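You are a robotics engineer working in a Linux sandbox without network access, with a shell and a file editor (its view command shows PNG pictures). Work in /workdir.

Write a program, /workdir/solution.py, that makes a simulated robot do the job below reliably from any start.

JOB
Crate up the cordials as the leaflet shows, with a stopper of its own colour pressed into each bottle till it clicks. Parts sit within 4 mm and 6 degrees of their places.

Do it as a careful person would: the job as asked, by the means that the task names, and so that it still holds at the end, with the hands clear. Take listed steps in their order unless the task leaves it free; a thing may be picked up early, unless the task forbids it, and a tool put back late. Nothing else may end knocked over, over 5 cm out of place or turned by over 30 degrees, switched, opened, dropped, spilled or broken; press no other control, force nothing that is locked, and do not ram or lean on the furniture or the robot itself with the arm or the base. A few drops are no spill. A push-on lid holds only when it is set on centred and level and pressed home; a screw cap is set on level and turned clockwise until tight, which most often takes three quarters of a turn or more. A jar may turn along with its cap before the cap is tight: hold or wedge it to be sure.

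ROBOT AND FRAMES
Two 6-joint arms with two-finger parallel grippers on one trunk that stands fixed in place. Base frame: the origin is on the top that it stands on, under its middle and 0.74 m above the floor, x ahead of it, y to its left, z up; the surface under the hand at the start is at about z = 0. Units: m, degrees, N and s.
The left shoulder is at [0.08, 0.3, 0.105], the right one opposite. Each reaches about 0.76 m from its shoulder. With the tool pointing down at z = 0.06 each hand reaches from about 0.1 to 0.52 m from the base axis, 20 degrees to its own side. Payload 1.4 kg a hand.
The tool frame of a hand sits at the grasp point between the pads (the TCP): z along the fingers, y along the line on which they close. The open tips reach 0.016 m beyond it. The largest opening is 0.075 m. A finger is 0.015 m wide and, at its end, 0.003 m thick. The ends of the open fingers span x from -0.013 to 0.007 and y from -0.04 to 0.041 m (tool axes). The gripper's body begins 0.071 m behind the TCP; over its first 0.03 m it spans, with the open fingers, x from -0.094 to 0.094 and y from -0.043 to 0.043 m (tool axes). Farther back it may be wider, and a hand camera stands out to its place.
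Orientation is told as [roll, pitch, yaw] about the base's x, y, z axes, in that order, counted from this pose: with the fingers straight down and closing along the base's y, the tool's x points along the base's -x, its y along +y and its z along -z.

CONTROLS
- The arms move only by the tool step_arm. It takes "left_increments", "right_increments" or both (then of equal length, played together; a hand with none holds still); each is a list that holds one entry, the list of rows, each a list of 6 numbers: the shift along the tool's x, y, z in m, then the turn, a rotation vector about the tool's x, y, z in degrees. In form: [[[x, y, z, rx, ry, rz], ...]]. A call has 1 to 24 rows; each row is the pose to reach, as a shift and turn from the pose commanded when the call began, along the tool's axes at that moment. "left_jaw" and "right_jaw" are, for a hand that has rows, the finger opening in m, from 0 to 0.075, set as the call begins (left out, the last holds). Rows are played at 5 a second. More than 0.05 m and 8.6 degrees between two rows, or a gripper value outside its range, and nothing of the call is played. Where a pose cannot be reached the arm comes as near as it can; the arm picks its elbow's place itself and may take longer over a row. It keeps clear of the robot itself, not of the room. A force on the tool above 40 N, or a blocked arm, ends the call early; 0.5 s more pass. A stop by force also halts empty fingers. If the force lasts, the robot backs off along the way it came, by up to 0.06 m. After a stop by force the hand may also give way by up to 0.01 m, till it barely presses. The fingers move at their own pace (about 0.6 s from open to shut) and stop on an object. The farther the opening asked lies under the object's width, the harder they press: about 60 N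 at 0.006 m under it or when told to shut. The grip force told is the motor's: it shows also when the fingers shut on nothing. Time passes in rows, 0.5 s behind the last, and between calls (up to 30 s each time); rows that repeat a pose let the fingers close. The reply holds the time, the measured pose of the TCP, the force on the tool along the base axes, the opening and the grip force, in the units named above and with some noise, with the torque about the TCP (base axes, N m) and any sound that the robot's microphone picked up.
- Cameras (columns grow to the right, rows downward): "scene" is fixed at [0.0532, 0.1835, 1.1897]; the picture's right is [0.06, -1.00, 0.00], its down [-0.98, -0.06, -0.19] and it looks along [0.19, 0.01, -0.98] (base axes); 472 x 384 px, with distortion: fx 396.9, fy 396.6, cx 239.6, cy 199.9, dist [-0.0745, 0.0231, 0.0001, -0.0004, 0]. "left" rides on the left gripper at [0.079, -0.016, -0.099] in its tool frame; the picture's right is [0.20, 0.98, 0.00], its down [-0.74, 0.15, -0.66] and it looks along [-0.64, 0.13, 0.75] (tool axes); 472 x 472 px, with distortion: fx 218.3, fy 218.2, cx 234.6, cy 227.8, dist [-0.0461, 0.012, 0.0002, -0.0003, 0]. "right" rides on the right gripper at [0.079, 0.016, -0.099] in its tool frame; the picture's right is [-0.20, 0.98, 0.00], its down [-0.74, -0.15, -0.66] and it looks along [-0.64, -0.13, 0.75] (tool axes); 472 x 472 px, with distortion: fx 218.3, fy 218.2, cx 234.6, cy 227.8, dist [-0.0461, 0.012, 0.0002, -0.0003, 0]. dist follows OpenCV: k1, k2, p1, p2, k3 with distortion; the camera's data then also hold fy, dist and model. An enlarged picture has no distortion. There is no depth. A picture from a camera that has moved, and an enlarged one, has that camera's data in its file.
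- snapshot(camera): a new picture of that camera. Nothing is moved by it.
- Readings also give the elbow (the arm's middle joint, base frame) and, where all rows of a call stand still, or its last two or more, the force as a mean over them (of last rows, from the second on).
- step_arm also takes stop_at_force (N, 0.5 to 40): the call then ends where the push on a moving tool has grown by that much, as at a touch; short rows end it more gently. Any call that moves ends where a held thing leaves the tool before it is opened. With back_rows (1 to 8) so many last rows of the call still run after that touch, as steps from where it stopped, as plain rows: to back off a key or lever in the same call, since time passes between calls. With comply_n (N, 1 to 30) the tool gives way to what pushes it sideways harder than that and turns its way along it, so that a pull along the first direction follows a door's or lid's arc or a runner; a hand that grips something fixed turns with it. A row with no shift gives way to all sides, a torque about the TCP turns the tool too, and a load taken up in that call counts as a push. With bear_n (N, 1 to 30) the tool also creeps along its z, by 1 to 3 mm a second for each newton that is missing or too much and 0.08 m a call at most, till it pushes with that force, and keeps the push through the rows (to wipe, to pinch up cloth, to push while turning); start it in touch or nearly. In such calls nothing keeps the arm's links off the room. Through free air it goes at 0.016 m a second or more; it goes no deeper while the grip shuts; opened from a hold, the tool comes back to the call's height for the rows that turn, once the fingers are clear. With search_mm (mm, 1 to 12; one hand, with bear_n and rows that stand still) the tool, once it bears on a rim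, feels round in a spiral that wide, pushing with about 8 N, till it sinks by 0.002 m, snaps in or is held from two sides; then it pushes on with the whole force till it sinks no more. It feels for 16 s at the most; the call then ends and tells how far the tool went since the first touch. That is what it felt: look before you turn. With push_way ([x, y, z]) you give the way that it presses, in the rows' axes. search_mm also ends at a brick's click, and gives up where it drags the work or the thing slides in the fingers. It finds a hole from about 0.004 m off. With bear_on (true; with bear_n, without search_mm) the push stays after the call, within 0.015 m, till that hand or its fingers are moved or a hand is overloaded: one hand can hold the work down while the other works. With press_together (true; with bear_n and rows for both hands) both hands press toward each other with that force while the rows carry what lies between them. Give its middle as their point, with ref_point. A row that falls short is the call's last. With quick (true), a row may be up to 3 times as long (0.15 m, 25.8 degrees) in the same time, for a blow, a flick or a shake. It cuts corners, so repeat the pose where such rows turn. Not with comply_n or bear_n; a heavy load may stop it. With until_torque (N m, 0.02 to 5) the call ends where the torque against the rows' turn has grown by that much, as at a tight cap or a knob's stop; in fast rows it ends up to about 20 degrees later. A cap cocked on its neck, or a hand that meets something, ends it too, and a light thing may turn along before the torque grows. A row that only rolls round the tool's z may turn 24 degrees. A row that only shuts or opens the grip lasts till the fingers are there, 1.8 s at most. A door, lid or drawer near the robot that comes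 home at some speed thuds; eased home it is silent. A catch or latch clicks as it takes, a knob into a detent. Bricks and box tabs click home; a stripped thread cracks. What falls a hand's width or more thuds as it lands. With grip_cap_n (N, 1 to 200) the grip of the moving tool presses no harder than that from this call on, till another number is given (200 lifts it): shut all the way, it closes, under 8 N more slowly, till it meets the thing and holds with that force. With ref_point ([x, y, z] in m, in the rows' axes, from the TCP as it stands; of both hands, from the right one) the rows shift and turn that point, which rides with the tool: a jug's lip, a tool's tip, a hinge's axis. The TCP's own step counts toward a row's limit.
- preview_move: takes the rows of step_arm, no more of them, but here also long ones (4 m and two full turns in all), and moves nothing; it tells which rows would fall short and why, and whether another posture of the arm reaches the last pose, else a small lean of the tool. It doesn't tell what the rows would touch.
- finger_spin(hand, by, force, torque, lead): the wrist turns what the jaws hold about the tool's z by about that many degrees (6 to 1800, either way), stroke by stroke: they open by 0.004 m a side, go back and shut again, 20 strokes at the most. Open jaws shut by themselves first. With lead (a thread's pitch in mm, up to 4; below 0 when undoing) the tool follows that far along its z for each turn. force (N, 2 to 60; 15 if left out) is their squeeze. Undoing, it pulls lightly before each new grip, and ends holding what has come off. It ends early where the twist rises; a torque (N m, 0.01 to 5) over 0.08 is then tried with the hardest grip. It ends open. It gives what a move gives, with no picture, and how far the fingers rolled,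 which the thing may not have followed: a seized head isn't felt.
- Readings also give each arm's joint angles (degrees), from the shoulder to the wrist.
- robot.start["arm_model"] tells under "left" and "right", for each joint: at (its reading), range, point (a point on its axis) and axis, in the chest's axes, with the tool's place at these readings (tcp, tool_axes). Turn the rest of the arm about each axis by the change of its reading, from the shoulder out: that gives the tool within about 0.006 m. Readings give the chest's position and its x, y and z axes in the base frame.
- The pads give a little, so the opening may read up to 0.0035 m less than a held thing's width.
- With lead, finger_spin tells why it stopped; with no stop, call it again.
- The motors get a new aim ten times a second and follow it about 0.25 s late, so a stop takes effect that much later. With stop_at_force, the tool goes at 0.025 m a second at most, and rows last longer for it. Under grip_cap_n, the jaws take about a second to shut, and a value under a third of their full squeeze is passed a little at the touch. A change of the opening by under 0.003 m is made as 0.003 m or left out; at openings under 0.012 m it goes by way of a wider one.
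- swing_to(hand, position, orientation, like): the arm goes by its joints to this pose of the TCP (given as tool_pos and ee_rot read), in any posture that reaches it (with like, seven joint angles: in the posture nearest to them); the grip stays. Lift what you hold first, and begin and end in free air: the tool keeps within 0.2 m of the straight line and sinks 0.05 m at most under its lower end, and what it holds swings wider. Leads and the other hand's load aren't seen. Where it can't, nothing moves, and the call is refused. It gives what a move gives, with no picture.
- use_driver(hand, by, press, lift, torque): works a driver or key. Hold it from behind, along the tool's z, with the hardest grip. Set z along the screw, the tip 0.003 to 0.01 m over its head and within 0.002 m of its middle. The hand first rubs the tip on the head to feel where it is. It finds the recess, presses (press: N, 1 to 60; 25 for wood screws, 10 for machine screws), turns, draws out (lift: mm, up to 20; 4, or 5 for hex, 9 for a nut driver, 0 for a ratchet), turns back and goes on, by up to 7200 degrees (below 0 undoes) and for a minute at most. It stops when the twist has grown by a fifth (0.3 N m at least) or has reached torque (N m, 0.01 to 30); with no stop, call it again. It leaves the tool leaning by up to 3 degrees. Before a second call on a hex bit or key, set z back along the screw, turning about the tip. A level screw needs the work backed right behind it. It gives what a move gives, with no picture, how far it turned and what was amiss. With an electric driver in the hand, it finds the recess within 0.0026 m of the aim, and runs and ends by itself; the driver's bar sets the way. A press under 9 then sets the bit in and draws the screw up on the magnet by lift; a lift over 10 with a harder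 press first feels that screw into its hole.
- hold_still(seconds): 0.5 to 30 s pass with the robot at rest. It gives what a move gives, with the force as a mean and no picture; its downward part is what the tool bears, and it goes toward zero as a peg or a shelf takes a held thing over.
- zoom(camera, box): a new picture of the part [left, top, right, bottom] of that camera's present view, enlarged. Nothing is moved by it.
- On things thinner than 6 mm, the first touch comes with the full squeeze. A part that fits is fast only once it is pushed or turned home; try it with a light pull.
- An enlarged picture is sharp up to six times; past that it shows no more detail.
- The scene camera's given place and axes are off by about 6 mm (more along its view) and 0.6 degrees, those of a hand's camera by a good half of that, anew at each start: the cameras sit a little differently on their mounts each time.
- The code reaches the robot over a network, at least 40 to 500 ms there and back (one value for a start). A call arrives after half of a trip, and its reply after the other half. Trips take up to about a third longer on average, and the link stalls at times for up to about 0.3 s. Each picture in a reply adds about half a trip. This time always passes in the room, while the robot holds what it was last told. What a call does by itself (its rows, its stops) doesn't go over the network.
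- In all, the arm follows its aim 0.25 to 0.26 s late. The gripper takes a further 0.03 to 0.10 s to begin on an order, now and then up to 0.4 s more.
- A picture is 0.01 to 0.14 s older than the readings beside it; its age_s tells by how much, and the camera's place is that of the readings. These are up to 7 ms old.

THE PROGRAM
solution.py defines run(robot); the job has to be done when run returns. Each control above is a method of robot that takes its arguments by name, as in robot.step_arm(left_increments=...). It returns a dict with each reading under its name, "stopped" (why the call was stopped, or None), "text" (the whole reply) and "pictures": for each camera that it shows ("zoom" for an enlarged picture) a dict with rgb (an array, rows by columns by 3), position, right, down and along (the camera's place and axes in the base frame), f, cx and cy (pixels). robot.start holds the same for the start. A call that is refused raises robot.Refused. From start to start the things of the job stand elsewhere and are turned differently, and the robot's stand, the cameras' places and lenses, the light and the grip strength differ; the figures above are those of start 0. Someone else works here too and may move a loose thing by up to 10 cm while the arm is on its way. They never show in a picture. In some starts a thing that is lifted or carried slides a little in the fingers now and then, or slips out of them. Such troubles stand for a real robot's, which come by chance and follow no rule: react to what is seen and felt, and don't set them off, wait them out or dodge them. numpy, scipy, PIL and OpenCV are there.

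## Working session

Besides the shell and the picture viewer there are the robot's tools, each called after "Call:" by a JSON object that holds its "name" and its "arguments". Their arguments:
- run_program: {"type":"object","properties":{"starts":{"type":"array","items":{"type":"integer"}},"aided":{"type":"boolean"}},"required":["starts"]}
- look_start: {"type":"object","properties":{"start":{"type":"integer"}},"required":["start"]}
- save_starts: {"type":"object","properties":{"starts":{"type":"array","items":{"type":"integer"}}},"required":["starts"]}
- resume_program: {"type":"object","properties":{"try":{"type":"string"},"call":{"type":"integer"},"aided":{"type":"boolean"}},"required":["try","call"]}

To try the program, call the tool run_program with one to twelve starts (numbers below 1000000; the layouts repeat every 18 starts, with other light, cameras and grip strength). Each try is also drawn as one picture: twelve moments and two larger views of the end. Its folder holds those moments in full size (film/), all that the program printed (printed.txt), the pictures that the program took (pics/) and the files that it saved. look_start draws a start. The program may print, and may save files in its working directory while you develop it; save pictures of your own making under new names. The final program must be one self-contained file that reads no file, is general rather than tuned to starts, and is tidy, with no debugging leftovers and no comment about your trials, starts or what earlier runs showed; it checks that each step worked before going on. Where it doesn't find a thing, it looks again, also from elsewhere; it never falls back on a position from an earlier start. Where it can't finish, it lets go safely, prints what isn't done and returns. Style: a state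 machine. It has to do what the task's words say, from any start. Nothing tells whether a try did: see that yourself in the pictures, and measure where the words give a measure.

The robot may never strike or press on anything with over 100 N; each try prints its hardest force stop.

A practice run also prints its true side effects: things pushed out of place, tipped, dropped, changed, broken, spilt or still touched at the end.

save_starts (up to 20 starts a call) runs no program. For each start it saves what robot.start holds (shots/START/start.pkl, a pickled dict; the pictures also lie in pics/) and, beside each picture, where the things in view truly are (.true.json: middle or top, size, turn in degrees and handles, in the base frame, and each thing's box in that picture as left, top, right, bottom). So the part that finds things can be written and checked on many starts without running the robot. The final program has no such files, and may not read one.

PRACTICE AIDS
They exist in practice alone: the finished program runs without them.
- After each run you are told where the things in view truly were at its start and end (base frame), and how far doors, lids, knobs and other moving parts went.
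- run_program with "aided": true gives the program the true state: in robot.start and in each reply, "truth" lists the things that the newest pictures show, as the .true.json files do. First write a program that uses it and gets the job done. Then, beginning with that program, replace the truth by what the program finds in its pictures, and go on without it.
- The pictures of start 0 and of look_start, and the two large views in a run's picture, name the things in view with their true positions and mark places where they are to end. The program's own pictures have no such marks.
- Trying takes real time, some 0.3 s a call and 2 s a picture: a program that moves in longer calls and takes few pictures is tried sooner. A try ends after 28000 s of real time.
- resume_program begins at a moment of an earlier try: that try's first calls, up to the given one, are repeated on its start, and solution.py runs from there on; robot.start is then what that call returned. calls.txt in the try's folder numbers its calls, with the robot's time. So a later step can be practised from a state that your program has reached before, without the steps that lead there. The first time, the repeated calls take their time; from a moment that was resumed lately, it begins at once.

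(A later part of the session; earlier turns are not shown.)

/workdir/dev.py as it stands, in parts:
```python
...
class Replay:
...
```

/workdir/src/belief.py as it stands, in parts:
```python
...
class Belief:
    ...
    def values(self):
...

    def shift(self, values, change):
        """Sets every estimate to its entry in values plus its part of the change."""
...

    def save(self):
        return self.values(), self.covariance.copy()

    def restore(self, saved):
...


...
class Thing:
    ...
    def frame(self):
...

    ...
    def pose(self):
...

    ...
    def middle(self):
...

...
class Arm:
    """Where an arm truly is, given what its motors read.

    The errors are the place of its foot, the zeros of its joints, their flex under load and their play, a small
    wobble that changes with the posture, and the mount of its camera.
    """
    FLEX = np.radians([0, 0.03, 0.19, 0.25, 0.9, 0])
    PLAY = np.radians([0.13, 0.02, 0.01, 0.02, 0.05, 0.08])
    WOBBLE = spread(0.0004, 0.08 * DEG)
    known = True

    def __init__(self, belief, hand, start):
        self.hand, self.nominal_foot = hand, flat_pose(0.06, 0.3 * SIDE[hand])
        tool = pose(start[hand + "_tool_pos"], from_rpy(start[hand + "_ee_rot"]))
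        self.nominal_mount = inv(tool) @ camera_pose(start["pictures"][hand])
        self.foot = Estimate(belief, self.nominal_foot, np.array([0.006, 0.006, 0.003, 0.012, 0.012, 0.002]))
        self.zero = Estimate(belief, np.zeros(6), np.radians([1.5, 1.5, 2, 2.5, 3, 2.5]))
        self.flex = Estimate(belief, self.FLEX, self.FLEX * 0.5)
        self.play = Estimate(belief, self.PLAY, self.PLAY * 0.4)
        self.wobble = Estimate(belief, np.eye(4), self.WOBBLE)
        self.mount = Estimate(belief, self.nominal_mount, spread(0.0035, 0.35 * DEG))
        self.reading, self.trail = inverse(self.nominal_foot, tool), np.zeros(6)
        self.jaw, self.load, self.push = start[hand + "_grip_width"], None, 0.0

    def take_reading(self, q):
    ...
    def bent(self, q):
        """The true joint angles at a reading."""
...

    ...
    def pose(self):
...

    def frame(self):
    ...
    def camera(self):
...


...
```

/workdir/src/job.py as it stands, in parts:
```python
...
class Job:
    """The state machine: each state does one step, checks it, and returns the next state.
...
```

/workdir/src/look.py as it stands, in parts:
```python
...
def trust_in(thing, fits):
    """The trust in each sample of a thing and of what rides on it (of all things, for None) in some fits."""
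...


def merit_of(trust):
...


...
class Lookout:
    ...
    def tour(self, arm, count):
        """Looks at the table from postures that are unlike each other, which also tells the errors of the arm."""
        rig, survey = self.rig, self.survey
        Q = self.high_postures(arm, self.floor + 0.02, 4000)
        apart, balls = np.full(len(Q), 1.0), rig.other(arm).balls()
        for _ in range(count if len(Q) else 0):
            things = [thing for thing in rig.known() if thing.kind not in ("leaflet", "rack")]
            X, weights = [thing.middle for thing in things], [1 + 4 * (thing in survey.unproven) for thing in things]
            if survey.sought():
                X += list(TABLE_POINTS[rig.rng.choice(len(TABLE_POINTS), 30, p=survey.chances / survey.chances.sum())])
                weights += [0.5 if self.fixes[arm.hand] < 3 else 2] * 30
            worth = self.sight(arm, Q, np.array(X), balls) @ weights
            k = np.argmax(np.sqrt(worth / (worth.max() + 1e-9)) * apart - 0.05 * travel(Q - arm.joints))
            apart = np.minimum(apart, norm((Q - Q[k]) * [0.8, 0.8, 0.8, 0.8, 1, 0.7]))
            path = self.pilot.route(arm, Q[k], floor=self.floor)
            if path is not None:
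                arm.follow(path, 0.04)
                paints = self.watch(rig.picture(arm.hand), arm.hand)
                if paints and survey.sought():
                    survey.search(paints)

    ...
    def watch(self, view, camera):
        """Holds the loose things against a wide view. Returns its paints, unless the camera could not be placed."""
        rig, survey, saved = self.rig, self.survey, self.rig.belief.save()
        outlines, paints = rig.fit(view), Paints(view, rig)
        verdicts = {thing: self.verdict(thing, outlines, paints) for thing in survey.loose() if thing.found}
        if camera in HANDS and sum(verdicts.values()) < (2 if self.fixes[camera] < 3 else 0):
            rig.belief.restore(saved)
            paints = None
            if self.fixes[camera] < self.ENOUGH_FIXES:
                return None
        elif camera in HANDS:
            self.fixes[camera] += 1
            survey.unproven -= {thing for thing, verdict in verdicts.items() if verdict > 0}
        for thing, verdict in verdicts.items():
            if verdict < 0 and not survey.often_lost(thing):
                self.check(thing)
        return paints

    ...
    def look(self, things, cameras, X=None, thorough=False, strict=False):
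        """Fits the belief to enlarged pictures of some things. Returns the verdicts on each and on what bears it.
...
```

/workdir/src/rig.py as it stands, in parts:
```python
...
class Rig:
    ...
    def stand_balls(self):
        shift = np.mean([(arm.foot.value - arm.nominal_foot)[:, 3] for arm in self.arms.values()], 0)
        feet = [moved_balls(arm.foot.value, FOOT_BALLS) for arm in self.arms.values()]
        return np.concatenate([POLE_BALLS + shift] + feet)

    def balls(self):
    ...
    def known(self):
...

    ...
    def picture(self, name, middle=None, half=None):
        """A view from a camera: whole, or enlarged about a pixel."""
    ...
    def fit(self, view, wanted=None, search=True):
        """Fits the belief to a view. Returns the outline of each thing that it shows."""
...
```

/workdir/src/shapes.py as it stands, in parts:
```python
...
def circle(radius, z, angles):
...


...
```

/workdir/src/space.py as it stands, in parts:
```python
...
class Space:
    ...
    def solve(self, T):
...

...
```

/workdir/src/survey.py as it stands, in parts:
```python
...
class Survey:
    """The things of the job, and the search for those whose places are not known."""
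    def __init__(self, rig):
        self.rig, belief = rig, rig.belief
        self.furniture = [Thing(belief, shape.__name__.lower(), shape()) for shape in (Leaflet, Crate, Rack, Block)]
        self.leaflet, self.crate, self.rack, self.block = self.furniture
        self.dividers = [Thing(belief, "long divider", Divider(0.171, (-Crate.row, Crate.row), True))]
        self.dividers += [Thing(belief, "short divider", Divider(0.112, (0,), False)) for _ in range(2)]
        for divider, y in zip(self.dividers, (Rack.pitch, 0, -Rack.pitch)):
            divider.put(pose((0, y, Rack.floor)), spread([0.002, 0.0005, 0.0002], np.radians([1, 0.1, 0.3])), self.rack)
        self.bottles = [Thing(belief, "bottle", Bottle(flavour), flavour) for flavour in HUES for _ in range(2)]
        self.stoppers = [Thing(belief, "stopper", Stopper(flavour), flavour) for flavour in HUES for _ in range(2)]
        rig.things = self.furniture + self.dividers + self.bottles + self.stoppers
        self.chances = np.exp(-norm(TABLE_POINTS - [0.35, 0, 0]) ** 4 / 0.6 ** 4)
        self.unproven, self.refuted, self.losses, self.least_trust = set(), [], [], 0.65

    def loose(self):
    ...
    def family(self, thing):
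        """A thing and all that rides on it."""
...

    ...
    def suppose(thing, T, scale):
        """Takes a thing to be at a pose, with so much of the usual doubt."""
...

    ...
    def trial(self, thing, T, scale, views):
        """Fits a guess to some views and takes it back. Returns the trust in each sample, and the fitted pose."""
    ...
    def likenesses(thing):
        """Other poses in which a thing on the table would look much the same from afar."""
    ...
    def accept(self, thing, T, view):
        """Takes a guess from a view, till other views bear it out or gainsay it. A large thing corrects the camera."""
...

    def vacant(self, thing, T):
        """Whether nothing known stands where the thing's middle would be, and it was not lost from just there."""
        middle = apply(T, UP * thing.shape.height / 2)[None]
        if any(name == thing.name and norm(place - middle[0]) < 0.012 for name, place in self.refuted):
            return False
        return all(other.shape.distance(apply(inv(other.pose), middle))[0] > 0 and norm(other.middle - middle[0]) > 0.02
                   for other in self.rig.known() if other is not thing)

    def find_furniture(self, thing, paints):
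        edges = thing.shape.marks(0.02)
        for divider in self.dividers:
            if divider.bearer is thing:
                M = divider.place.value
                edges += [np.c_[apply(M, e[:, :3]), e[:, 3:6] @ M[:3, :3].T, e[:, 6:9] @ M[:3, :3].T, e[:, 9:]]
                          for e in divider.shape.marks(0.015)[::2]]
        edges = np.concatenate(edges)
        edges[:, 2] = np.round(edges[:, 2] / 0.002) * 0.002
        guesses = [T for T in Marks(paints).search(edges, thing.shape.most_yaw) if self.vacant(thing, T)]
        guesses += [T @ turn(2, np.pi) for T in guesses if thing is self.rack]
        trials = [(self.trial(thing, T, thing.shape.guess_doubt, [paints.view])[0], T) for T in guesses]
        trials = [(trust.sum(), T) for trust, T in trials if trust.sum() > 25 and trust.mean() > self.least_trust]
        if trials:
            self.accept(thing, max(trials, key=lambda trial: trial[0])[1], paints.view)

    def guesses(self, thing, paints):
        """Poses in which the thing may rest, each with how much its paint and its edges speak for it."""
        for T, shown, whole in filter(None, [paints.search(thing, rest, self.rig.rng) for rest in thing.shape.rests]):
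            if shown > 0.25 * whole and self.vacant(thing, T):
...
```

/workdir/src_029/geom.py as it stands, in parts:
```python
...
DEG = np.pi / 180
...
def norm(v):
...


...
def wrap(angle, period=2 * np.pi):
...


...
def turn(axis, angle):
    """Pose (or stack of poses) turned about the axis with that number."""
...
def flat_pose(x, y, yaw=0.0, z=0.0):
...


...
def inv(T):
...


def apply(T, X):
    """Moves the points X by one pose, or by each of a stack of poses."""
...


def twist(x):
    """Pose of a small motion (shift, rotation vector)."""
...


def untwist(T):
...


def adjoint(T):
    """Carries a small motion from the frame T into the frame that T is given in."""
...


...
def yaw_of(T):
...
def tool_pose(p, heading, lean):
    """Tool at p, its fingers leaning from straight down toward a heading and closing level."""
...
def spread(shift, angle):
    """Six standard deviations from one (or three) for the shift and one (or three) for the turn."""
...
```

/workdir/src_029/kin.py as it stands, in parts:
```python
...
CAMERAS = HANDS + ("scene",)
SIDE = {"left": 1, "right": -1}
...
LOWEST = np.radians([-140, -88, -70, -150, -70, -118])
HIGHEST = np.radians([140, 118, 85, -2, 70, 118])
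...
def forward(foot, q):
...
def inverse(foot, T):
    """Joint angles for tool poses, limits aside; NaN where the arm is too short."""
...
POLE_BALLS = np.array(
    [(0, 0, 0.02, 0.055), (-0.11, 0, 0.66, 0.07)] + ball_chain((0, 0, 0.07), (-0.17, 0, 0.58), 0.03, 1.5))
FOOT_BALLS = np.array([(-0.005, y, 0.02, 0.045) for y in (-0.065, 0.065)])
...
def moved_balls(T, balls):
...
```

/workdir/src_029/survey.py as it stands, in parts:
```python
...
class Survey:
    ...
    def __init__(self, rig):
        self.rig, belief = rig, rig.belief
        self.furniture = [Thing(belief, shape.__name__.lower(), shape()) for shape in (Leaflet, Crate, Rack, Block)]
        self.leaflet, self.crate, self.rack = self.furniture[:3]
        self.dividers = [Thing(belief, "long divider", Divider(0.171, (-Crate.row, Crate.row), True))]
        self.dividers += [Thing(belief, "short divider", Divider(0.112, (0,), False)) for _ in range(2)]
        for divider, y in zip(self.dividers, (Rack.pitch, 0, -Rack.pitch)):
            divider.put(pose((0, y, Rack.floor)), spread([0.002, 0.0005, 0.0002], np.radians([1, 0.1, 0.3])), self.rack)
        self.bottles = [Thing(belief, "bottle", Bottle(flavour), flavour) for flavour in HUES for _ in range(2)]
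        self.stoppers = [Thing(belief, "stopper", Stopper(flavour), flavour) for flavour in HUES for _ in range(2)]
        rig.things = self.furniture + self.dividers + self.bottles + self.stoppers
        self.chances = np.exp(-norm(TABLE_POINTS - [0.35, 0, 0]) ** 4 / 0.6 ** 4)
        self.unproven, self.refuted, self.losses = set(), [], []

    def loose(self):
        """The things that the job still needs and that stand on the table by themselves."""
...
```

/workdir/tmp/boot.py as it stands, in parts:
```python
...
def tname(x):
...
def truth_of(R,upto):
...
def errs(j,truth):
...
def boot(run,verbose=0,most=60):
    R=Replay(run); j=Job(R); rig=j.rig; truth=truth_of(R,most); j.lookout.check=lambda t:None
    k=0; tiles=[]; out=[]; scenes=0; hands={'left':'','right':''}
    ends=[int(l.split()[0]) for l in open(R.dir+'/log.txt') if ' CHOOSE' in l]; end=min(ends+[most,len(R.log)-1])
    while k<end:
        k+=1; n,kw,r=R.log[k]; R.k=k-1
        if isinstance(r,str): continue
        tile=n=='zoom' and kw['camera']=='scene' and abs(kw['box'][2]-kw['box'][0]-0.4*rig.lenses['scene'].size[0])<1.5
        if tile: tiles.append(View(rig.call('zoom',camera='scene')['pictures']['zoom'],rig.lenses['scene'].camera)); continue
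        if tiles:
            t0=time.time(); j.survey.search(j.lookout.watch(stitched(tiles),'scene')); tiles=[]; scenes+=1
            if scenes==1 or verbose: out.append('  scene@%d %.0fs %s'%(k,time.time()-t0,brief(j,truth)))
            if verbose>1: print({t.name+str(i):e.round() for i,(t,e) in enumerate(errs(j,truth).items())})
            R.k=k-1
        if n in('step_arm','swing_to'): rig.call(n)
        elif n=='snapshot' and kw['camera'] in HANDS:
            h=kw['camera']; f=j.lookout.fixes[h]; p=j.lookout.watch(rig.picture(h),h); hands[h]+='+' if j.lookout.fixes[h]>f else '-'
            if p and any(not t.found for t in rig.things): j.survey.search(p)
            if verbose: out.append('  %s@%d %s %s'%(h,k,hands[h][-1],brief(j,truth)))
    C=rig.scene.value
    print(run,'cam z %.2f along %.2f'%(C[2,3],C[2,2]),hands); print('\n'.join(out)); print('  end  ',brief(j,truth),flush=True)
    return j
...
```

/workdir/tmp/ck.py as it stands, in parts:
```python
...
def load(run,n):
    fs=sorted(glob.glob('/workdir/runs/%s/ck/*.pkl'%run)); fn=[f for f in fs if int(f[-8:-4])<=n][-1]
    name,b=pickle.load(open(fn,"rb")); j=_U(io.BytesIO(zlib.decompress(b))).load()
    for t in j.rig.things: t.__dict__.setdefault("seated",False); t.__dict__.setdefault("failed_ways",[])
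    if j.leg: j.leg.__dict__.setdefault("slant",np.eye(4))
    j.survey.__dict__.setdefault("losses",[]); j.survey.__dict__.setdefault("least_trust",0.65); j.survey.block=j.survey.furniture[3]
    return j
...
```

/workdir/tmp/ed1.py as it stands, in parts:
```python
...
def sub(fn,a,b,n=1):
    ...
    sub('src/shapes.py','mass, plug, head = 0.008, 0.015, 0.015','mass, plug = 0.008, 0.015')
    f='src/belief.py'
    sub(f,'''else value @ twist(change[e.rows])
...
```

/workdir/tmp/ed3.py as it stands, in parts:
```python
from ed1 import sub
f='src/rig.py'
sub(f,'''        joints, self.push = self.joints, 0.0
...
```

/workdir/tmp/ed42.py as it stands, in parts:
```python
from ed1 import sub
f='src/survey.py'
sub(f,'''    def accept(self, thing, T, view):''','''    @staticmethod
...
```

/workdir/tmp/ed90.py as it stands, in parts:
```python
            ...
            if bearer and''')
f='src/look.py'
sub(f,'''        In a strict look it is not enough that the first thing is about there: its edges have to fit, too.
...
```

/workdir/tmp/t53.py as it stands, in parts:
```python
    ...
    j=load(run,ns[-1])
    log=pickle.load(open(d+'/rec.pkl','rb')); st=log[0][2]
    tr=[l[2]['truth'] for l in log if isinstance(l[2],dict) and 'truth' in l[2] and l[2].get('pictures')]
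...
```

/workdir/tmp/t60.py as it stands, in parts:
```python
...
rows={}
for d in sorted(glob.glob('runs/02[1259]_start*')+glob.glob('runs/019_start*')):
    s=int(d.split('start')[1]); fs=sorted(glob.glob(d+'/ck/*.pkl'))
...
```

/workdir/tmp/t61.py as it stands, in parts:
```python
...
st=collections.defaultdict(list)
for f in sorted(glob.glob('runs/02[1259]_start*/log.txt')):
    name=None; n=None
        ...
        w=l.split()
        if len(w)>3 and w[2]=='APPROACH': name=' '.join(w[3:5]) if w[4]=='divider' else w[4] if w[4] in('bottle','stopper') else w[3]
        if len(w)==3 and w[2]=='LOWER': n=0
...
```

```bash
cd /workdir; cat > tmp/t71.py <<'EOF'
from boot import *
rows=[]
for d in sorted(glob.glob('runs/02[1259]_start*')+glob.glob('runs/019_start*')):
    run=d[5:]; L=[l for l in open(d+'/log.txt') if 'APPROACH' in l and 'stopper' in l]
    B=[int(l.split()[0]) for l in open(d+'/log.txt') if 'APPROACH' in l and 'bottle' in l]
    if not L or not B or not os.path.exists(d+'/rec.pkl'): continue
    ns=[int(l.split()[0]) for l in L if int(l.split()[0])>B[-1]]
    if not ns: continue
    n=ns[0]
    try: j=load(run,n)
    except Exception as e: continue
    log=pickle.load(open(d+'/rec.pkl','rb')); T=None
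    for k in range(n,min(n+12,len(log))):
        r=log[k][2]
        if log[k][0]=='snapshot' and log[k][1]['camera']=='scene' and 'truth' in r: T=r['truth']['things'] if isinstance(r['truth'],dict) else r['truth']; break
    if T is None: continue
    P=[];Q=[]
    for t in j.rig.known():
        xs=[np.array(x['centre']) for x in T if tname(x)==t.name]
        if xs and t.bearer is None and t.kind in('stopper','crate','block'):
            c=min(xs,key=lambda c:norm(c-t.middle))
            if norm(c-t.middle)<0.045: P.append(t.middle[:2]); Q.append(c[:2])
    P,Q=np.array(P),np.array(Q)
    if len(P)<5: continue
    a,b=P-P.mean(0),Q-Q.mean(0); yaw=np.arctan2((a[:,0]*b[:,1]-a[:,1]*b[:,0]).sum(),(a*b).sum())
    W=flat_pose(*Q.mean(0),yaw)@flat_pose(*-P.mean(0)); res=norm(apply(W,np.c_[P,0*P[:,0]])[:,:2]-Q).max()
    if res>0.005: continue
    for h,arm in j.rig.arms.items():
        x=untwist(inv(arm.nominal_foot)@W@arm.foot.value); z=arm.zero.value.copy(); z[0]+=x[5]; x[5]=0
        rows.append(np.r_[int(run.split('start')[1]),SIDE[h],x[:3]*1e3,x[3:]/DEG,z/DEG,untwist(inv(arm.nominal_mount)@arm.mount.value)*np.repeat([1e3,1/DEG],3),arm.flex.value/DEG])
rows=np.array(rows); np.save('tmp/calib.npy',rows); print(len(rows))
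np.set_printoptions(precision=2)
X=np.c_[rows[:,8:14],np.ones(len(rows)),rows[:,1]]; Y=rows[:,2:7]
C=np.linalg.lstsq(X,Y,rcond=None)[0]; print('coef (zero 0..5, const, side) x foot(x y z rx ry)\n',C); print('sd',Y.std(0),'res',(Y-X@C).std(0))
print('zero mean',rows[:,8:14].mean(0),'sd',rows[:,8:14].std(0)); print(np.corrcoef(rows[:,8:14].T))
print('mount mean',rows[:,14:20].mean(0),'sd',rows[:,14:20].std(0)); print('flex',rows[:,20:].mean(0),rows[:,20:].std(0))
EOF
./py tmp/t71.py; sed -n 1,60p src/kin.py
```

```text
104
coef (zero 0..5, const, side) x foot(x y z rx ry)
 [[ 0.09 -5.52  0.03  0.17 -0.05]
 [ 3.58  0.2   0.97  0.04 -1.03]
 [ 3.61  0.29  1.02  0.   -0.36]
 [ 4.17 -0.12 -0.65  0.01 -0.  ]
 [-0.02 -2.56  0.24 -0.02  0.  ]
 [ 0.06  0.68 -0.   -0.02 -0.01]
 [ 0.77 -0.04 -1.4  -0.04 -0.73]
 [ 0.15  0.49 -0.1  -0.05  0.  ]]
sd [11.97  2.11  1.94  0.2   0.39] res [1.51 0.8  1.04 0.16 0.21]
zero mean [-0.11  0.43 -0.41  0.34  0.25  0.13] sd [0.44 0.32 0.56 2.67 1.36 1.92]
[[ 1.   -0.03 -0.12 -0.35 -0.92 -0.38]
 [-0.03  1.   -0.28  0.2   0.12 -0.02]
 [-0.12 -0.28  1.    0.16  0.12  0.01]
 [-0.35  0.2   0.16  1.    0.36  0.28]
 [-0.92  0.12  0.12  0.36  1.    0.31]
 [-0.38 -0.02  0.01  0.28  0.31  1.  ]]
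mount mean [ 0.08 -0.14 -1.14 -0.08  0.06  0.03] sd [2.27 2.15 3.98 0.21 0.33 0.37]
flex [0.   0.04 0.07 0.17 0.76 0.  ] [0.   0.01 0.05 0.1  0.18 0.  ]
from geom import *

# ---------------------------------------------------------------- arm kinematics
# Joint angles are counted about the axes below, from the posture with the upper arm upright and the fingers down.

HANDS = ("left", "right")
CAMERAS = HANDS + ("scene",)
SIDE = {"left": 1, "right": -1}
OTHER = {"left": "right", "right": "left"}
JOINT_AXES = (2, 1, 1, 1, 0, 2)
JOINT_PLACES = np.array([[0, 0, 0], [0.02, 0, 0.105], [0, 0, 0.264], [0.245, 0, 0.06], [0, 0, -0.074], [0, 0, 0]])
WRIST_TO_TOOL = pose([-0.0439, 0, -0.1663], TOOL_DOWN)
PAD_MIDDLE, FINGER_END, OPEN = -0.003, 0.016, 0.075
READING_ZERO = np.array([0, 0, 90, 90, 90, 0])
READING_SIGN = {"left": np.array([-1, 1, 1, 1, 1, 1]), "right": np.array([1, 1, 1, 1, -1, -1])}
LOWEST = np.radians([-140, -88, -70, -150, -70, -118])
HIGHEST = np.radians([140, 118, 85, -2, 70, 118])
LINK_MASSES = ((1, 1.3, (0, 0, 0.13)), (2, 1.0, (0.12, 0, 0.03)), (3, 0.4, (0.04, 0, -0.074)), (5, 1.0, (0, 0, -0.065)))


def link_frames(foot, q):
    """Frames of the six links and of the tool, for one posture or a stack of them."""
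    T, frames = foot, []
    for k, axis in enumerate(JOINT_AXES):
        link = turn(axis, q[..., k])
        link[..., :3, 3] = JOINT_PLACES[k]
        T = T @ link
        frames.append(T)
    return np.stack(frames + [T @ WRIST_TO_TOOL], -3)


def forward(foot, q):
    return link_frames(foot, q)[..., 6, :, :]


def inverse(foot, T):
    """Joint angles for tool poses, limits aside; NaN where the arm is too short."""
    W = inv(foot) @ T @ inv(WRIST_TO_TOOL)
    swivel = np.arctan2(W[..., 1, 3], W[..., 0, 3])
    W = turn(2, -swivel) @ W
    pitch = np.arctan2(W[..., 0, 2], W[..., 2, 2])
    drop, upper = -JOINT_PLACES[4, 2], JOINT_PLACES[2, 2]
    fore, crook = norm(JOINT_PLACES[3]), np.arctan2(JOINT_PLACES[3, 0], JOINT_PLACES[3, 2])
    x = W[..., 0, 3] + drop * np.sin(pitch) - JOINT_PLACES[1, 0]
    z = W[..., 2, 3] + drop * np.cos(pitch) - JOINT_PLACES[1, 2]
    cosine = (x * x + z * z - upper ** 2 - fore ** 2) / (2 * upper * fore)
    bend = np.arccos(np.where(np.abs(cosine) < 0.99, cosine, np.nan))
    shoulder = np.arctan2(x, z) - np.arctan2(fore * np.sin(bend), upper + fore * np.cos(bend))
    elbow = bend - crook
    return np.stack([swivel, shoulder, elbow, wrap(pitch - shoulder - elbow + 1.5) - 1.5,
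                     -np.arcsin(np.clip(W[..., 1, 2], -1, 1)), np.arctan2(W[..., 1, 0], W[..., 1, 1])], -1)


def joint_twists(frames):
    """Motion in the base frame (shift at the origin, turn) for each joint, as six columns."""
    axes = np.array([frames[k, :3, axis] for k, axis in enumerate(JOINT_AXES)])
    return np.r_[np.cross(frames[:6, :3, 3], axes).T, axes.T]


def joint_torques(frames, point, force):
```

```bash
cd /workdir; cat > tmp/t72.py <<'EOF'
from ck import *
np.set_printoptions(precision=1)
rows=np.load('tmp/calib.npy'); R=Replay('029_start96'); j=Job(R)
print('start reading',j.rig.arms['left'].reading/DEG)
for p in [(0.337,0,0.12),(0.25,0,0.05),(0.4,0,0.05),(0.25,-0.2,0.05),(0.25,0.2,0.05),(0.3,-0.3,0.1),(0.3,0,0.25),(0.15,-0.25,0.05)]:
    E=[]
    for r in rows:
        a=j.rig.arms['left' if r[1]>0 else 'right']; T=tool_pose(a.nominal_foot[:3,3]+np.array(p)*[1,r[1],1],0,0)
        q=inverse(a.nominal_foot,T); a.zero.value=r[8:14]*DEG; a.flex.value=r[20:26]*DEG
        E.append((forward(a.nominal_foot@twist(np.r_[r[2:5]/1e3,r[5:8]*DEG]),a.bent(q))-T)[:3,3]*1e3*[1,r[1],1])
    print(p,np.mean(E,0),np.std(E,0))
print(np.percentile(np.abs(rows[:,8:14]),[50,90,100],axis=0)); print(rows[:,2:7].mean(0))
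EOF
./py tmp/t72.py
```

```text
start reading [ -0.5  24.7 -14.6  -9.5  -0.3   0.5]
(0.337, 0, 0.12) [-0.9  0.6  0.9] [1.1 1.  1. ]
(0.25, 0, 0.05) [-0.4  0.6  1. ] [1.3 1.3 0.9]
(0.4, 0, 0.05) [-0.7  0.4  0.6] [1.1 1.  1.1]
(0.25, -0.2, 0.05) [-0.   1.5 -0.2] [2.1 6.7 1. ]
(0.25, 0.2, 0.05) [-0.3 -0.6 -0.4] [2.8 6.8 1.1]
(0.3, -0.3, 0.1) [-0.4  1.4 -1.4] [3.  7.8 1.2]
(0.3, 0, 0.25) [-1.6  0.7  1. ] [1.3 1.4 1. ]
(0.15, -0.25, 0.05) [ 0.5  1.9 -1.3] [4.4 9.5 1.3]
[[0.3 0.4 0.4 1.8 0.9 1.3]
 [0.8 0.7 1.1 4.6 2.  3.4]
 [1.2 1.7 2.5 7.  4.2 4.5]]
[ 2.2 -0.  -1.6 -0.  -1. ]
```

```bash
cd /workdir; cat > tmp/t73.py <<'EOF'
from boot import *
import io,contextlib
rows=np.load('tmp/calib.npy'); part=int(sys.argv[1]); out=[]
rng=np.random.default_rng(1)
P=[tool_pose(np.array([0.06,0,0])+(rng.uniform(0.12,0.42),y,rng.uniform(0.03,0.18)),rng.uniform(-1.2,1.2),rng.uniform(0,0.7)) for y in rng.uniform(-0.3,0.1,60)]
for d in sorted(glob.glob('runs/02[59]_start*'))[part::2]:
    run=d[5:]; rs=rows[rows[:,0]==int(run[9:])]
    if not len(rs): continue
    with contextlib.redirect_stdout(io.StringIO()): j=boot(run,0,70)
    E=errs(j,truth_of(Replay(run),70)); ts=[t for t in E if t.bearer is None]; e=np.array([E[t][:2] for t in ts])/1e3; ok=norm(e-np.median(e,0))<0.012
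    A=np.array([t.middle[:2] for t in ts])[ok]; B=A-e[ok]; a,b=A-A.mean(0),B-B.mean(0); yaw=np.arctan2((a[:,0]*b[:,1]-a[:,1]*b[:,0]).sum(),(a*b).sum())
    W=flat_pose(*B.mean(0),yaw)@flat_pose(*-A.mean(0)); s=''
    for r in rs[-2:]:
        arm=j.rig.arms['left' if r[1]>0 else 'right']; M=np.diag([1,r[1],1,1.]); Q=inverse(arm.nominal_foot,pose((0,0.3*r[1],0))@M@np.array(P)@M); Q=Q[((Q>LOWEST)&(Q<HIGHEST)).all(1)]
        mine=np.array([W@forward(arm.foot.value,arm.bent(q)) for q in Q]); arm.zero.value=r[8:14]*DEG; arm.flex.value=r[20:26]*DEG
        true=np.array([forward(arm.nominal_foot@twist(np.r_[r[2:5]/1e3,r[5:8]*DEG]),arm.bent(q)) for q in Q]); x=norm((mine-true)[:,:3,3])*1e3
        out.append((x.mean(),x.max())); s+=' %.1f/%.0f'%out[-1]
    print(run[9:],'w%.0f'%(norm(np.median(e,0))*1e3),s,end=' | ')
print('\nmean',np.mean(out,0))
EOF
./py tmp/t73.py 0 > tmp/o0 & ./py tmp/t73.py 1 > tmp/o1; wait; cat tmp/o0 tmp/o1
cat > tmp/e1.py <<'EOF'
from ed1 import sub
f='src/belief.py'
sub(f,'''    def save(self):''','''    def observe(self, A, residual, sigma):
        """Takes in that these combinations of the errors amount to the residual, give or take sigma."""
        AP = A @ self.covariance
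        gain = np.linalg.solve(AP @ A.T + sigma ** 2 * np.eye(len(A)), AP).T
        self.covariance = self.covariance - gain @ AP
        self.shift(self.values(), gain @ residual)

    def save(self):''')
sub(f,'np.array([0.006, 0.006, 0.003, 0.012, 0.012, 0.002])','np.array([0.025, 0.004, 0.003, 0.005, 0.018, 0.002])')
sub(f,'np.radians([1.5, 1.5, 2, 2.5, 3, 2.5])','np.radians([1.5, 1, 1.2, 3.5, 2.5, 2.5])')
sub(f,'''        self.reading, self.trail = inverse(self.nominal_foot, tool), np.zeros(6)
        self.jaw, self.load, self.push = start[hand + "_grip_width"], None, 0.0
''','''        self.jaw, self.load, self.push, self.trail = start[hand + "_grip_width"], None, 0.0, np.zeros(6)
        for place in self.TRUE_PLACES:
            read = self.nominal_foot @ tool_pose(place, 0, 0)
            self.reading = inverse(self.nominal_foot, read)
            T, jacobian = self.frame()
            belief.observe(adjoint(pose(-T[:3, 3]))[:3] @ jacobian, (read - T)[:3, 3], 0.003)
        self.reading = inverse(self.nominal_foot, tool)
''')
sub(f,'''    wobble that changes with the posture, and the mount of its camera.
''','''    wobble that changes with the posture, and the mount of its camera. Straight ahead of the foot they about cancel
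    for the place of the fingertips.
''')
sub(f,'''    WOBBLE = spread(0.0004, 0.08 * DEG)
''','''    WOBBLE = spread(0.0004, 0.08 * DEG)
    TRUE_PLACES = ((0.25, 0, 0.05), (0.4, 0, 0.05), (0.3, 0, 0.25))
''')
EOF
./py tmp/e1.py; ./py tmp/t73.py 0 > tmp/o0 & ./py tmp/t73.py 1 > tmp/o1; wait; cat tmp/o0 tmp/o1;  ./py tmp/t69.py 029_start102 84 | cut -c1-200
```

```text
84 w25  3.1/4 4.4/6 | 86 w8  1.9/2 2.0/3 | 88 w6  4.1/5 1.7/3 | 90 w5  1.6/3 2.6/4 | 92 w2  1.6/2 1.9/4 | 94 w6  3.0/4 1.8/3 | 100 w4  4.0/5 2.2/3 | 104 w9  5.1/7 2.2/3 | 106 w1  2.9/4 1.6/2 | 96 w4  0.9/2 1.5/2 | 
mean [2.508 3.479]
85 w7  2.3/5 1.5/2 | 87 w8  3.0/4 2.1/3 | 89 w9  6.8/10 2.5/6 | 91 w11  2.1/3 1.2/2 | 95 w10  1.2/2 1.9/3 | 105 w11  5.0/6 1.5/3 | 107 w8  2.9/4 1.6/3 | 97 w5  3.3/5 3.0/5 | 99 w5  2.2/3 2.5/3 | 
mean [2.575 3.985]
84 w7  2.7/3 4.7/7 | 86 w2  0.9/2 1.4/2 | 88 w4  3.4/4 1.9/3 | 90 w2  1.2/3 3.1/4 | 92 w2  1.5/2 1.9/3 | 94 w3  1.3/2 1.9/4 | 100 w1  2.5/3 2.1/2 | 104 w2  3.2/5 2.0/3 | 106 w3  2.7/4 1.6/2 | 96 w1  1.7/3 1.6/3 | 
mean [2.163 3.17 ]
85 w1  2.2/4 1.6/3 | 87 w1  4.7/7 2.7/6 | 89 w3  1.8/3 2.6/5 | 91 w1  2.0/3 0.7/1 | 95 w1  1.0/2 1.6/3 | 105 w2  3.0/4 1.3/2 | 107 w2  2.7/3 1.3/2 | 97 w4  4.6/7 2.3/4 | 99 w2  2.0/3 1.6/3 | 
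mean [2.208 3.558]
029_start102 cam z 1.45 along -0.95 {'left': '+++++++', 'right': '+++++++'}
  scene@16 4s med [ 8. -0.] max 94 sd 9 bad ['long divider', 'short divider'] miss []
  end   med [ 5. -3.] max 98 sd 2 bad ['long divider', 'short divider', 'plum stopper'] miss []
67 snapshot scene cra 0.82 blo 0.47 lon 0.64 sho 0.70 sho 0.57 bot 0.32 bot 0.41 bot 0.27 bot 0.40 bot 0.36 bot 0.48 sto 0.75 sto 0.31 sto 0.30 sto 0.45 tool moved [-0.1 -0.1  0. ]
68 snapshot right cra 0.88 sho 0.70 bot 0.55 bot 0.40 bot 0.56 sto 0.22 sto 0.43 tool moved [2.  0.4 1.4]
70 zoom right cra 0.62 blo 0.03 bot 0.49 sto 0.30 tool moved [0.7 2.6 1.7]
71 zoom scene cra 0.72 blo 0.87 bot 0.46 sto 0.28 tool moved [0.1 0.1 0. ]
73 zoom right cra 0.62 blo 0.58 bot 0.62 sto 0.29 tool moved [ 0.5  1.2 -0.3]
77 snapshot scene cra 0.84 blo 0.49 lon 0.67 sho 0.74 sho 0.56 bot 0.33 bot 0.48 bot 0.26 bot 0.39 bot 0.33 bot 0.49 sto 0.64 sto 0.73 sto 0.30 sto 0.40 sto 0.44 tool moved [ 0.1 -0.1  0. ]
78 snapshot right cra 0.89 bot 0.46 bot 0.38 bot 0.55 bot 0.58 sto 0.21 tool moved [-1.   0.4  0.8]
80 snapshot right cra 0.80 bot 0.53 bot 0.27 bot 0.61 bot 0.67 tool moved [0.1 1.7 0.7]
81 zoom scene cra 0.84 blo 0.87 bot 0.42 sto 0.31 tool moved [-0.1 -0.2  0.1]
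83 snapshot right cra 0.63 bot 0.48 bot 0.45 bot 0.62 bot 0.76 tool moved [0.  0.6 0.1]
[ 0.6  0.9 -0.4 -2.2 -0.2 -0.7] [-4.6 -2.8 -1.   0.2 -2.1  0. ]
[ 1.  -0.1 -1.4 -6.6 -2.6 -0.1] [-31.5   3.4   0.3   0.7   0.1  -0. ]
[-0.6 -0.3 -6.1  0.5  0.6 -0.2]
```

```bash
cd /workdir; cat > tmp/e1.py <<'EOF'
from ed1 import sub
sub('src/rig.py','''        shift = np.mean([(arm.foot.value - arm.nominal_foot)[:, 3] for arm in self.arms.values()], 0)
        feet = [moved_balls(arm.foot.value, FOOT_BALLS) for arm in self.arms.values()]
        return np.concatenate([POLE_BALLS + shift] + feet)
''','''        return np.concatenate([POLE_BALLS] + [moved_balls(arm.foot.value, FOOT_BALLS) for arm in self.arms.values()])
''')
EOF
./py tmp/e1.py; grep -n "POLE_BALLS\|FOOT_BALLS" src/kin.py; ./lg 029_start102 95 125 | grep -v "fit scene 0\|glide\|THING\|zero" | cut -c1-150 | head -24
```

```text
92:POLE_BALLS = np.array(
94:FOOT_BALLS = np.array([(-0.005, y, 0.02, 0.045) for y in (-0.065, 0.065)])
 97 fit right crate n113 s0.76 err[15.8 7.1 0. ] tilt 0.0/0
 97 fit left crate n266 s0.83 err[15.7 7.3 0. ] tilt 0.0/0
 97 fit scene crate n117 s0.86 err[15.5 7.2 -0. ] tilt 0.1/0
 97 CHOOSE
 97 APPROACH long divider [282.2 110.3 55.1] right lean 36 [58. 0. 80.] price 2.4 to [ 393.6 -242.8 8. ]
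 98 go left [-101. -31. 12. -8. -1. 0.] miss [-0. -0.3 0.1]
 100 go right [ 59. 39. -45. -29. -2. -2.] miss [ 1.4 -2.6 0.3]
 101 TRUTH NEW divider rack [313. 76. 13.] -125.0 0
 101 TRUTH NEW leaflet [620. 83. 133.] -81.0 0
 102 fit right 0.33 0.62 0.31
 103 go right [ 59. 34. -24. -45. -2. -2.] miss [ 1.2 -1.4 -2.2]
 103 REACH
 104 fit right long divider n223 s0.59 err[-72.7 64.5 0.1] tilt 0.3/0
 107 fit right long divider n302 s0.56 err[-72.3 65.7 2.2] tilt 0.5/0
 108 GRASP
 109 LIFT
 111 TRUTH NEW short divider [274. 105. 78.] -126.0 0
 111 fit right long divider n223 s0.46 err[-73.1 65.2 27.2] tilt 1.6/0 miss [-110.7 353.6 31.3]
 111 BETTER long divider [-5. 12.9 14.3 3.7 6.2 -7.6] err[-73.1 65.2 27.2] tilt 1.6/0
 111 fit right long divider n119 s0.72 err[-82.8 70.1 39.8] tilt 7.1/0 miss [-125.8 355.7 44.2]
 112 CARRY
 115 go right [ 4. 17. -11. -12. 42. 85.] miss [-0.1 1.6 0.8]
 115 ALIGN
 116 TRUTH NEW short divider [ 385. -239. 127.] -90.0 8
```

```bash
cd /workdir; sed -n 88,95p src/kin.py; cat > tmp/t74.py <<'EOF'
from ck import *
for run,n,call in [('029_start102',97,104)]+[(r,None,None) for r in sys.argv[1:]]:
    if n is None:
        L=open('runs/%s/log.txt'%run).read().split('\n'); i=next(i for i,l in enumerate(L) if 'APPROACH' in l and 'divider' in l); n=int(L[i].split()[0])
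        call=int(next(l for l in L[i:] if 'REACH' in l).split()[0])+1
    j=load(run,n); R=Replay(run); j.rig.robot=R; rig=j.rig
    for k in range(n+1,call):
        nm,kw,r=R.log[k]; R.k=k-1
        if nm=='step_arm': rig.call(nm)
        elif nm=='snapshot': rig.fit(rig.picture(kw['camera']))
    views=[]
    for k in range(call,call+2):
        nm,kw,r=R.log[k]; R.k=k-1
        if nm in('snapshot','zoom'): views.append(rig.picture(kw['camera']) if nm=='snapshot' else rig.picture(kw['camera'],np.array([100.,100]),50))
    rack=j.survey.rack; a=yaw_of(rack.pose); d=j.survey.dividers[0]
    ft=Survey.trial
    def g(s,t,T,sc,v):
        r=ft(s,t,T,sc,v); print('   trial',t.name,round(yaw_of(T)/DEG),len(r[0]),'%.2f merit %.0f'%(r[0].mean(),merit_of(r[0]))); return r
    Survey.trial=g; j.lookout.close_views=lambda *a:views
    s=rig.belief.save(); tr=trust_in(rack,[rig.fit(v) for v in views]); rig.belief.restore(s); print(run,len(views),'now',len(tr),'%.2f merit %.0f'%(tr.mean(),merit_of(tr)))
    print(list(j.lookout.look([d],CAMERAS,thorough=True).values()),round(a/DEG),round(yaw_of(rack.pose)/DEG)); Survey.trial=ft
EOF
./py tmp/t74.py 029_start96 029_start97 025_start84 029_start100
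```

```text
FINGER_ROWS = ((0.013, 0.003, -0.012, 0.006), (0.007, 0.0035, -0.016, 0.006), (0, 0.0045, -0.022, 0.007),
               (-0.008, 0.0055, -0.029, 0.008), (-0.018, 0.007, -0.039, 0.009), (-0.03, 0.0095, -0.058, 0.011),
               (-0.047, 0.014, -0.096, 0.013), (-0.058, 0.016, -0.096, 0.014))
FINGER_BALLS = np.concatenate([ball_chain((x0 + r, r, z), (x1 - r, r, z), r, 1.4) for z, r, x0, x1 in FINGER_ROWS])
POLE_BALLS = np.array(
    [(0, 0, 0.02, 0.055), (-0.11, 0, 0.66, 0.07)] + ball_chain((0, 0, 0.07), (-0.17, 0, 0.58), 0.03, 1.5))
FOOT_BALLS = np.array([(-0.005, y, 0.02, 0.045) for y in (-0.065, 0.065)])

029_start102 1 now 270 0.44 merit 52
   trial rack -125 197 0.49 merit 47
   trial rack 55 286 0.44 merit 55
   trial long divider 56 224 0.66 merit 93
[[1], [1]] 56 55
029_start96 1 now 352 0.79 merit 189
   trial rack 89 360 0.47 merit 79
[[1], [1]] -91 -91
029_start97 2 now 343 0.83 merit 197
   trial rack 109 377 0.52 merit 104
[[1, 1], [1, 1]] -71 -71
025_start84 1 now 235 0.26 merit 1
   trial rack 56 149 0.72 merit 70
[[1], [1]] -124 -124
029_start100 2 now 569 0.77 merit 297
   trial rack 111 495 0.28 merit 15
[[1, 1], [1, 1]] -69 -69
```

```bash
cd /workdir; grep -n "divider" runs/025_start84/log.txt | head -12 | cut -c1-160; cat >> tmp/t74.py <<'EOF'
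    IM=globals().setdefault('IM',[])
    for T in (rack.pose,rack.pose@turn(2,np.pi)):
        s=rig.belief.save(); j.survey.suppose(rack,T,0.3); f=rig.fit(views[0],j.survey.family(rack)); im=views[0].rgb[...,::-1].copy()
        for t,o in f.items():
            for p,w in zip(o.uv,o.trust): cv2.circle(im,(int(p[0]),int(p[1])),2,(0,int(255*w),int(255*(1-w))),-1)
        cv2.putText(im,' '.join('%.2f'%o.support for o in f.values()),(4,16),0,0.55,(255,0,0),2); IM.append(cv2.resize(im,(440,440))); rig.belief.restore(s)
cv2.imwrite('tmp/a.png',np.hstack(IM))
EOF
./py tmp/t74.py 025_start84
```

```text
57:  63  115s   THING long divider [364.5  62.7  54.7] err[10.5 14.7 -0.3] tilt 0.4/0 
58:  63  115s   THING short divider [322.8  90.4  55. ] err[ 9.8 14.4  0. ] tilt 0.0/0 
59:  63  115s   THING short divider [281.3 118.6  55. ] err[ 9.3 13.6 -0. ] tilt 0.2/0 
101:  85  181s APPROACH long divider [365.   62.4  54.7] right lean 36 [58.  0. 80.] price 2.2 to [ 391.2 -211.     7.9]
106:  92  192s   fit left long divider n72 s0.88 err[11.2 14.2 -0.3] tilt 0.3/0
107:  92  192s   fit right long divider n50 s0.24 err[11.2 14.2 -0.3] tilt 0.3/0
112:  94  196s   fit right long divider n195 s0.72 err[ 8.2 16.9 -0.1] tilt 0.5/0
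115:  97  202s   fit right long divider n275 s0.76 err[ 6.7 17.9 -0.2] tilt 0.9/0
122: 103  211s   fit right long divider n227 s0.82 err[ 6.5 19.1  1.3] tilt 1.9/1 miss [-28.8 279.6  32.5]
129: 110  222s   fit left long divider n160 s0.68 err[14.2 14.4  1. ] tilt 0.4/0 | crate n158 s0.77 err[14.1 14.8 -0.2] tilt 0.1/0 miss [ 1.1  2.3 87.2]
130: 110  222s   fit scene long divider n17 s0.82 err[14.4 14.3  1. ] tilt 0.4/0 | crate n101 s0.85 err[14.3 14.8 -0.2] tilt 0.1/0 miss [ 1.1  2.3 87.2]
134: 115  227s   fit left long divider n160 s0.63 err[14.9 14.8  0.2] tilt 0.3/0 | crate n154 s0.74 err[14.6 15.1 -0.2] tilt 0.1/0 miss [-0.6 -1.5 72.4]
029_start102 1 now 270 0.44 merit 52
   trial rack -125 197 0.49 merit 47
   trial rack 55 286 0.44 merit 55
   trial long divider 56 224 0.66 merit 93
[[1], [1]] 56 55
025_start84 1 now 235 0.26 merit 1
   trial rack 56 149 0.72 merit 70
[[1], [1]] -124 -124
```

View /workdir/tmp/a.png

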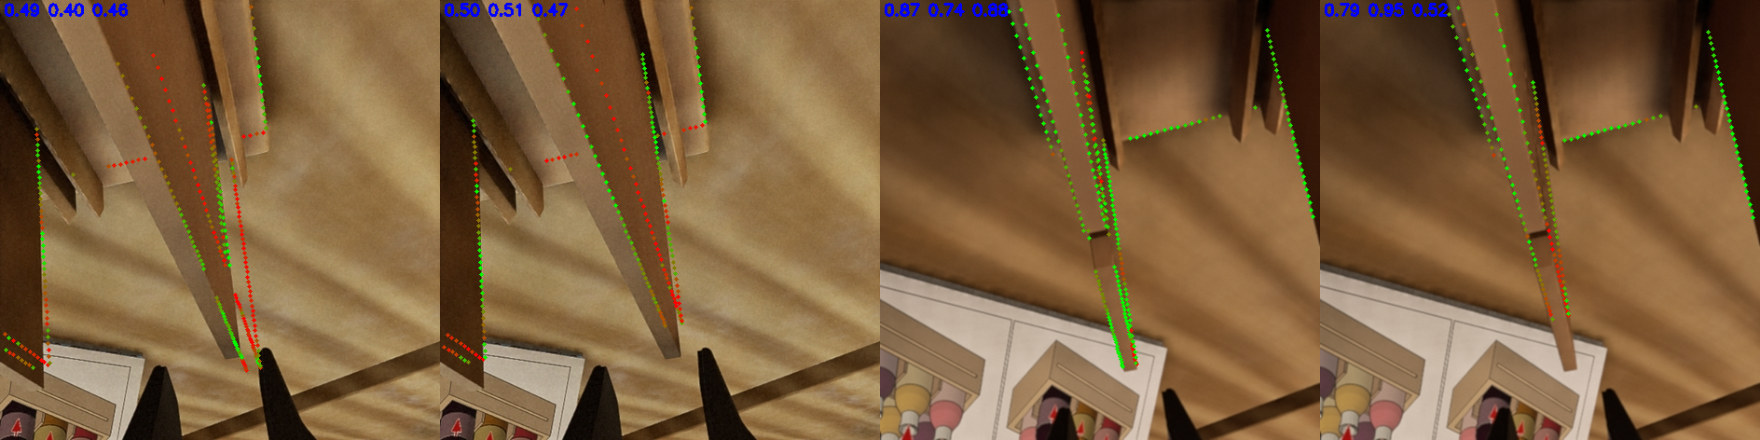

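```bash
cd /workdir; cat > tmp/e1.py <<'EOF'
from ed1 import sub
f='src/survey.py'
sub(f,'''        guesses += [T @ turn(2, np.pi) for T in guesses if thing is self.rack]
''','')
sub(f,'''        self.unproven, self.refuted, self.losses, self.least_trust = set(), [], [], 0.65
''','''        self.unproven, self.refuted, self.losses = set(), [], []
        self.least_trust, self.rack_lead = 0.65, 0.0
''')
sub(f,'''    def vacant(self, thing, T):''','''    def weigh_rack(self, view):
        """Adds a view's say on which way round the rack stands, and turns it round when the other way has the lead."""
        rack = self.rack
        (trust, _), (other, T) = (self.trial(rack, T, 0.3, [view]) for T in [rack.pose] + self.likenesses(rack))
        self.rack_lead += (trust - 0.45).sum() - (other - 0.45).sum()
        if self.rack_lead < 0:
            self.rack_lead *= -1
            self.accept(rack, T, view)

    def prove(self, things, view):
        """Takes note that a view from a hand bears these things out."""
        if self.rack in self.unproven.intersection(things):
            self.weigh_rack(view)
        self.unproven -= {thing for thing in things if thing is not self.rack or self.rack_lead > 25}

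    def vacant(self, thing, T):''')
sub(f,'''            self.accept(thing, max(trials, key=lambda trial: trial[0])[1], paints.view)
''','''            self.accept(thing, max(trials, key=lambda trial: trial[0])[1], paints.view)
            if thing is self.rack:
                self.rack_lead = 0.0
                self.weigh_rack(paints.view)
''')
f='src/look.py'
sub(f,'survey.unproven -= {thing for thing, verdict in verdicts.items() if verdict > 0}','survey.prove([thing for thing, verdict in verdicts.items() if verdict > 0], view)')
sub(f,'''            X, weights = [thing.middle for thing in things], [1 + 4 * (thing in survey.unproven) for thing in things]
''','''            X, weights = [thing.middle for thing in things], [1 + 4 * (t.root in survey.unproven) for t in things]
''')
sub('tmp/ck.py','j.survey.block=','j.survey.__dict__.setdefault("rack_lead",99); j.survey.block=')
EOF
./py tmp/e1.py; cat > tmp/t75.py <<'EOF'
from boot import *
import io,contextlib
def w(s,view):
    rack=s.rack; (a,_),(b,T)=(s.trial(rack,T,0.3,[view]) for T in [rack.pose]+s.likenesses(rack))
    sign=1 if abs(wrap(yaw_of(rack.pose)-YAW))<1.5 else -1
    L.append('%.0f'%(sign*((a-0.45).sum()-(b-0.45).sum())))
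Survey.weigh_rack=w
for d in sorted(glob.glob('runs/02[59]_start*'))[int(sys.argv[1])::2]:
    L=[]; tr=truth_of(Replay(d[5:]),200); c={x['name']:np.array(x['centre']) for x in tr[::-1]}
    v=c['long divider']-c['divider rack']; YAW=np.arctan2(v[1],v[0])-np.pi/2
    with contextlib.redirect_stdout(io.StringIO()): j=boot(d[5:],0,70)
    print(d[14:],' '.join(L))
EOF
./py tmp/t75.py 0 > tmp/o0 & ./py tmp/t75.py 1 > tmp/o1; wait; cat tmp/o0 tmp/o1
```

```text
85 52 19 21 16 23 11 22 14 21 13 11 9 8
87 59 17 15 7 12 16 1 25 7 17 12 23 9Traceback (most recent call last):
  File "/workdir/tmp/t75.py", line 10, in <module>
    v=c['long divider']-c['divider rack']; YAW=np.arctan2(v[1],v[0])-np.pi/2
                        ~^^^^^^^^^^^^^^^^
KeyError: 'divider rack'
Traceback (most recent call last):
  File "/workdir/tmp/t75.py", line 10, in <module>
    v=c['long divider']-c['divider rack']; YAW=np.arctan2(v[1],v[0])-np.pi/2
                        ~^^^^^^^^^^^^^^^^
KeyError: 'divider rack'
```

```bash
cd /workdir; sed -i "s/v=c\['long divider'\]-c\['divider rack'\]/v=c['long divider']-np.mean([x['centre'] for x in truth_of(Replay(d[5:]),60) if x['name']=='short divider'],0)/" tmp/t75.py; ./py tmp/t75.py 0 > tmp/o0 & ./py tmp/t75.py 1 > tmp/o1; wait; cat tmp/o0 tmp/o1
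```

```text
84 31 28 20 14 10 25 9 8
86 44 13 23 16 11 11 19 8 12 14 4
88 62 24 22 10 15 9 19 12 22 16 14
90 45 22 26 8 0
92 54 8 23 16 11 13 14 8 13 3 14
94 50 18 17 23 3 16 23 30 14 19 13 6 6 21
100 54 22 11 2 17 16 15 13 5
102 -10 22 22 13 4 5 11
104 82 37 20 27 23 9 22 11 12 19 27 12
106 46 25 14 11 25 9 10 6 22
96 50 6 6 9
98 45 9 19 18 16 12 11 9 16
85 52 19 21 16 23 11 22 14 21 13 11 9 8
87 59 17 15 7 12 16 1 25 7 17 12 23 9
89 36 11 20 20 19 8 16 12 11 6 10 10 14 10
91 59 26 10 13 12 10 6
93 38 15 22 24 15 10 12 6 7 9 2
95 47 8 20 -1 3 5 7 2 -0
101 75 8 5 8 1
103 21 18 21 18 25 8 19 16 8 13 12 11
105 50 29 6 21 17 20 21 17 19 10 8 14 5
107 35 7 22 28 6 7 1 7
97 51 28 14 12 8 11 5 5 10 9 3
99 34 8 29 22 12 9 2 9 6 1
```

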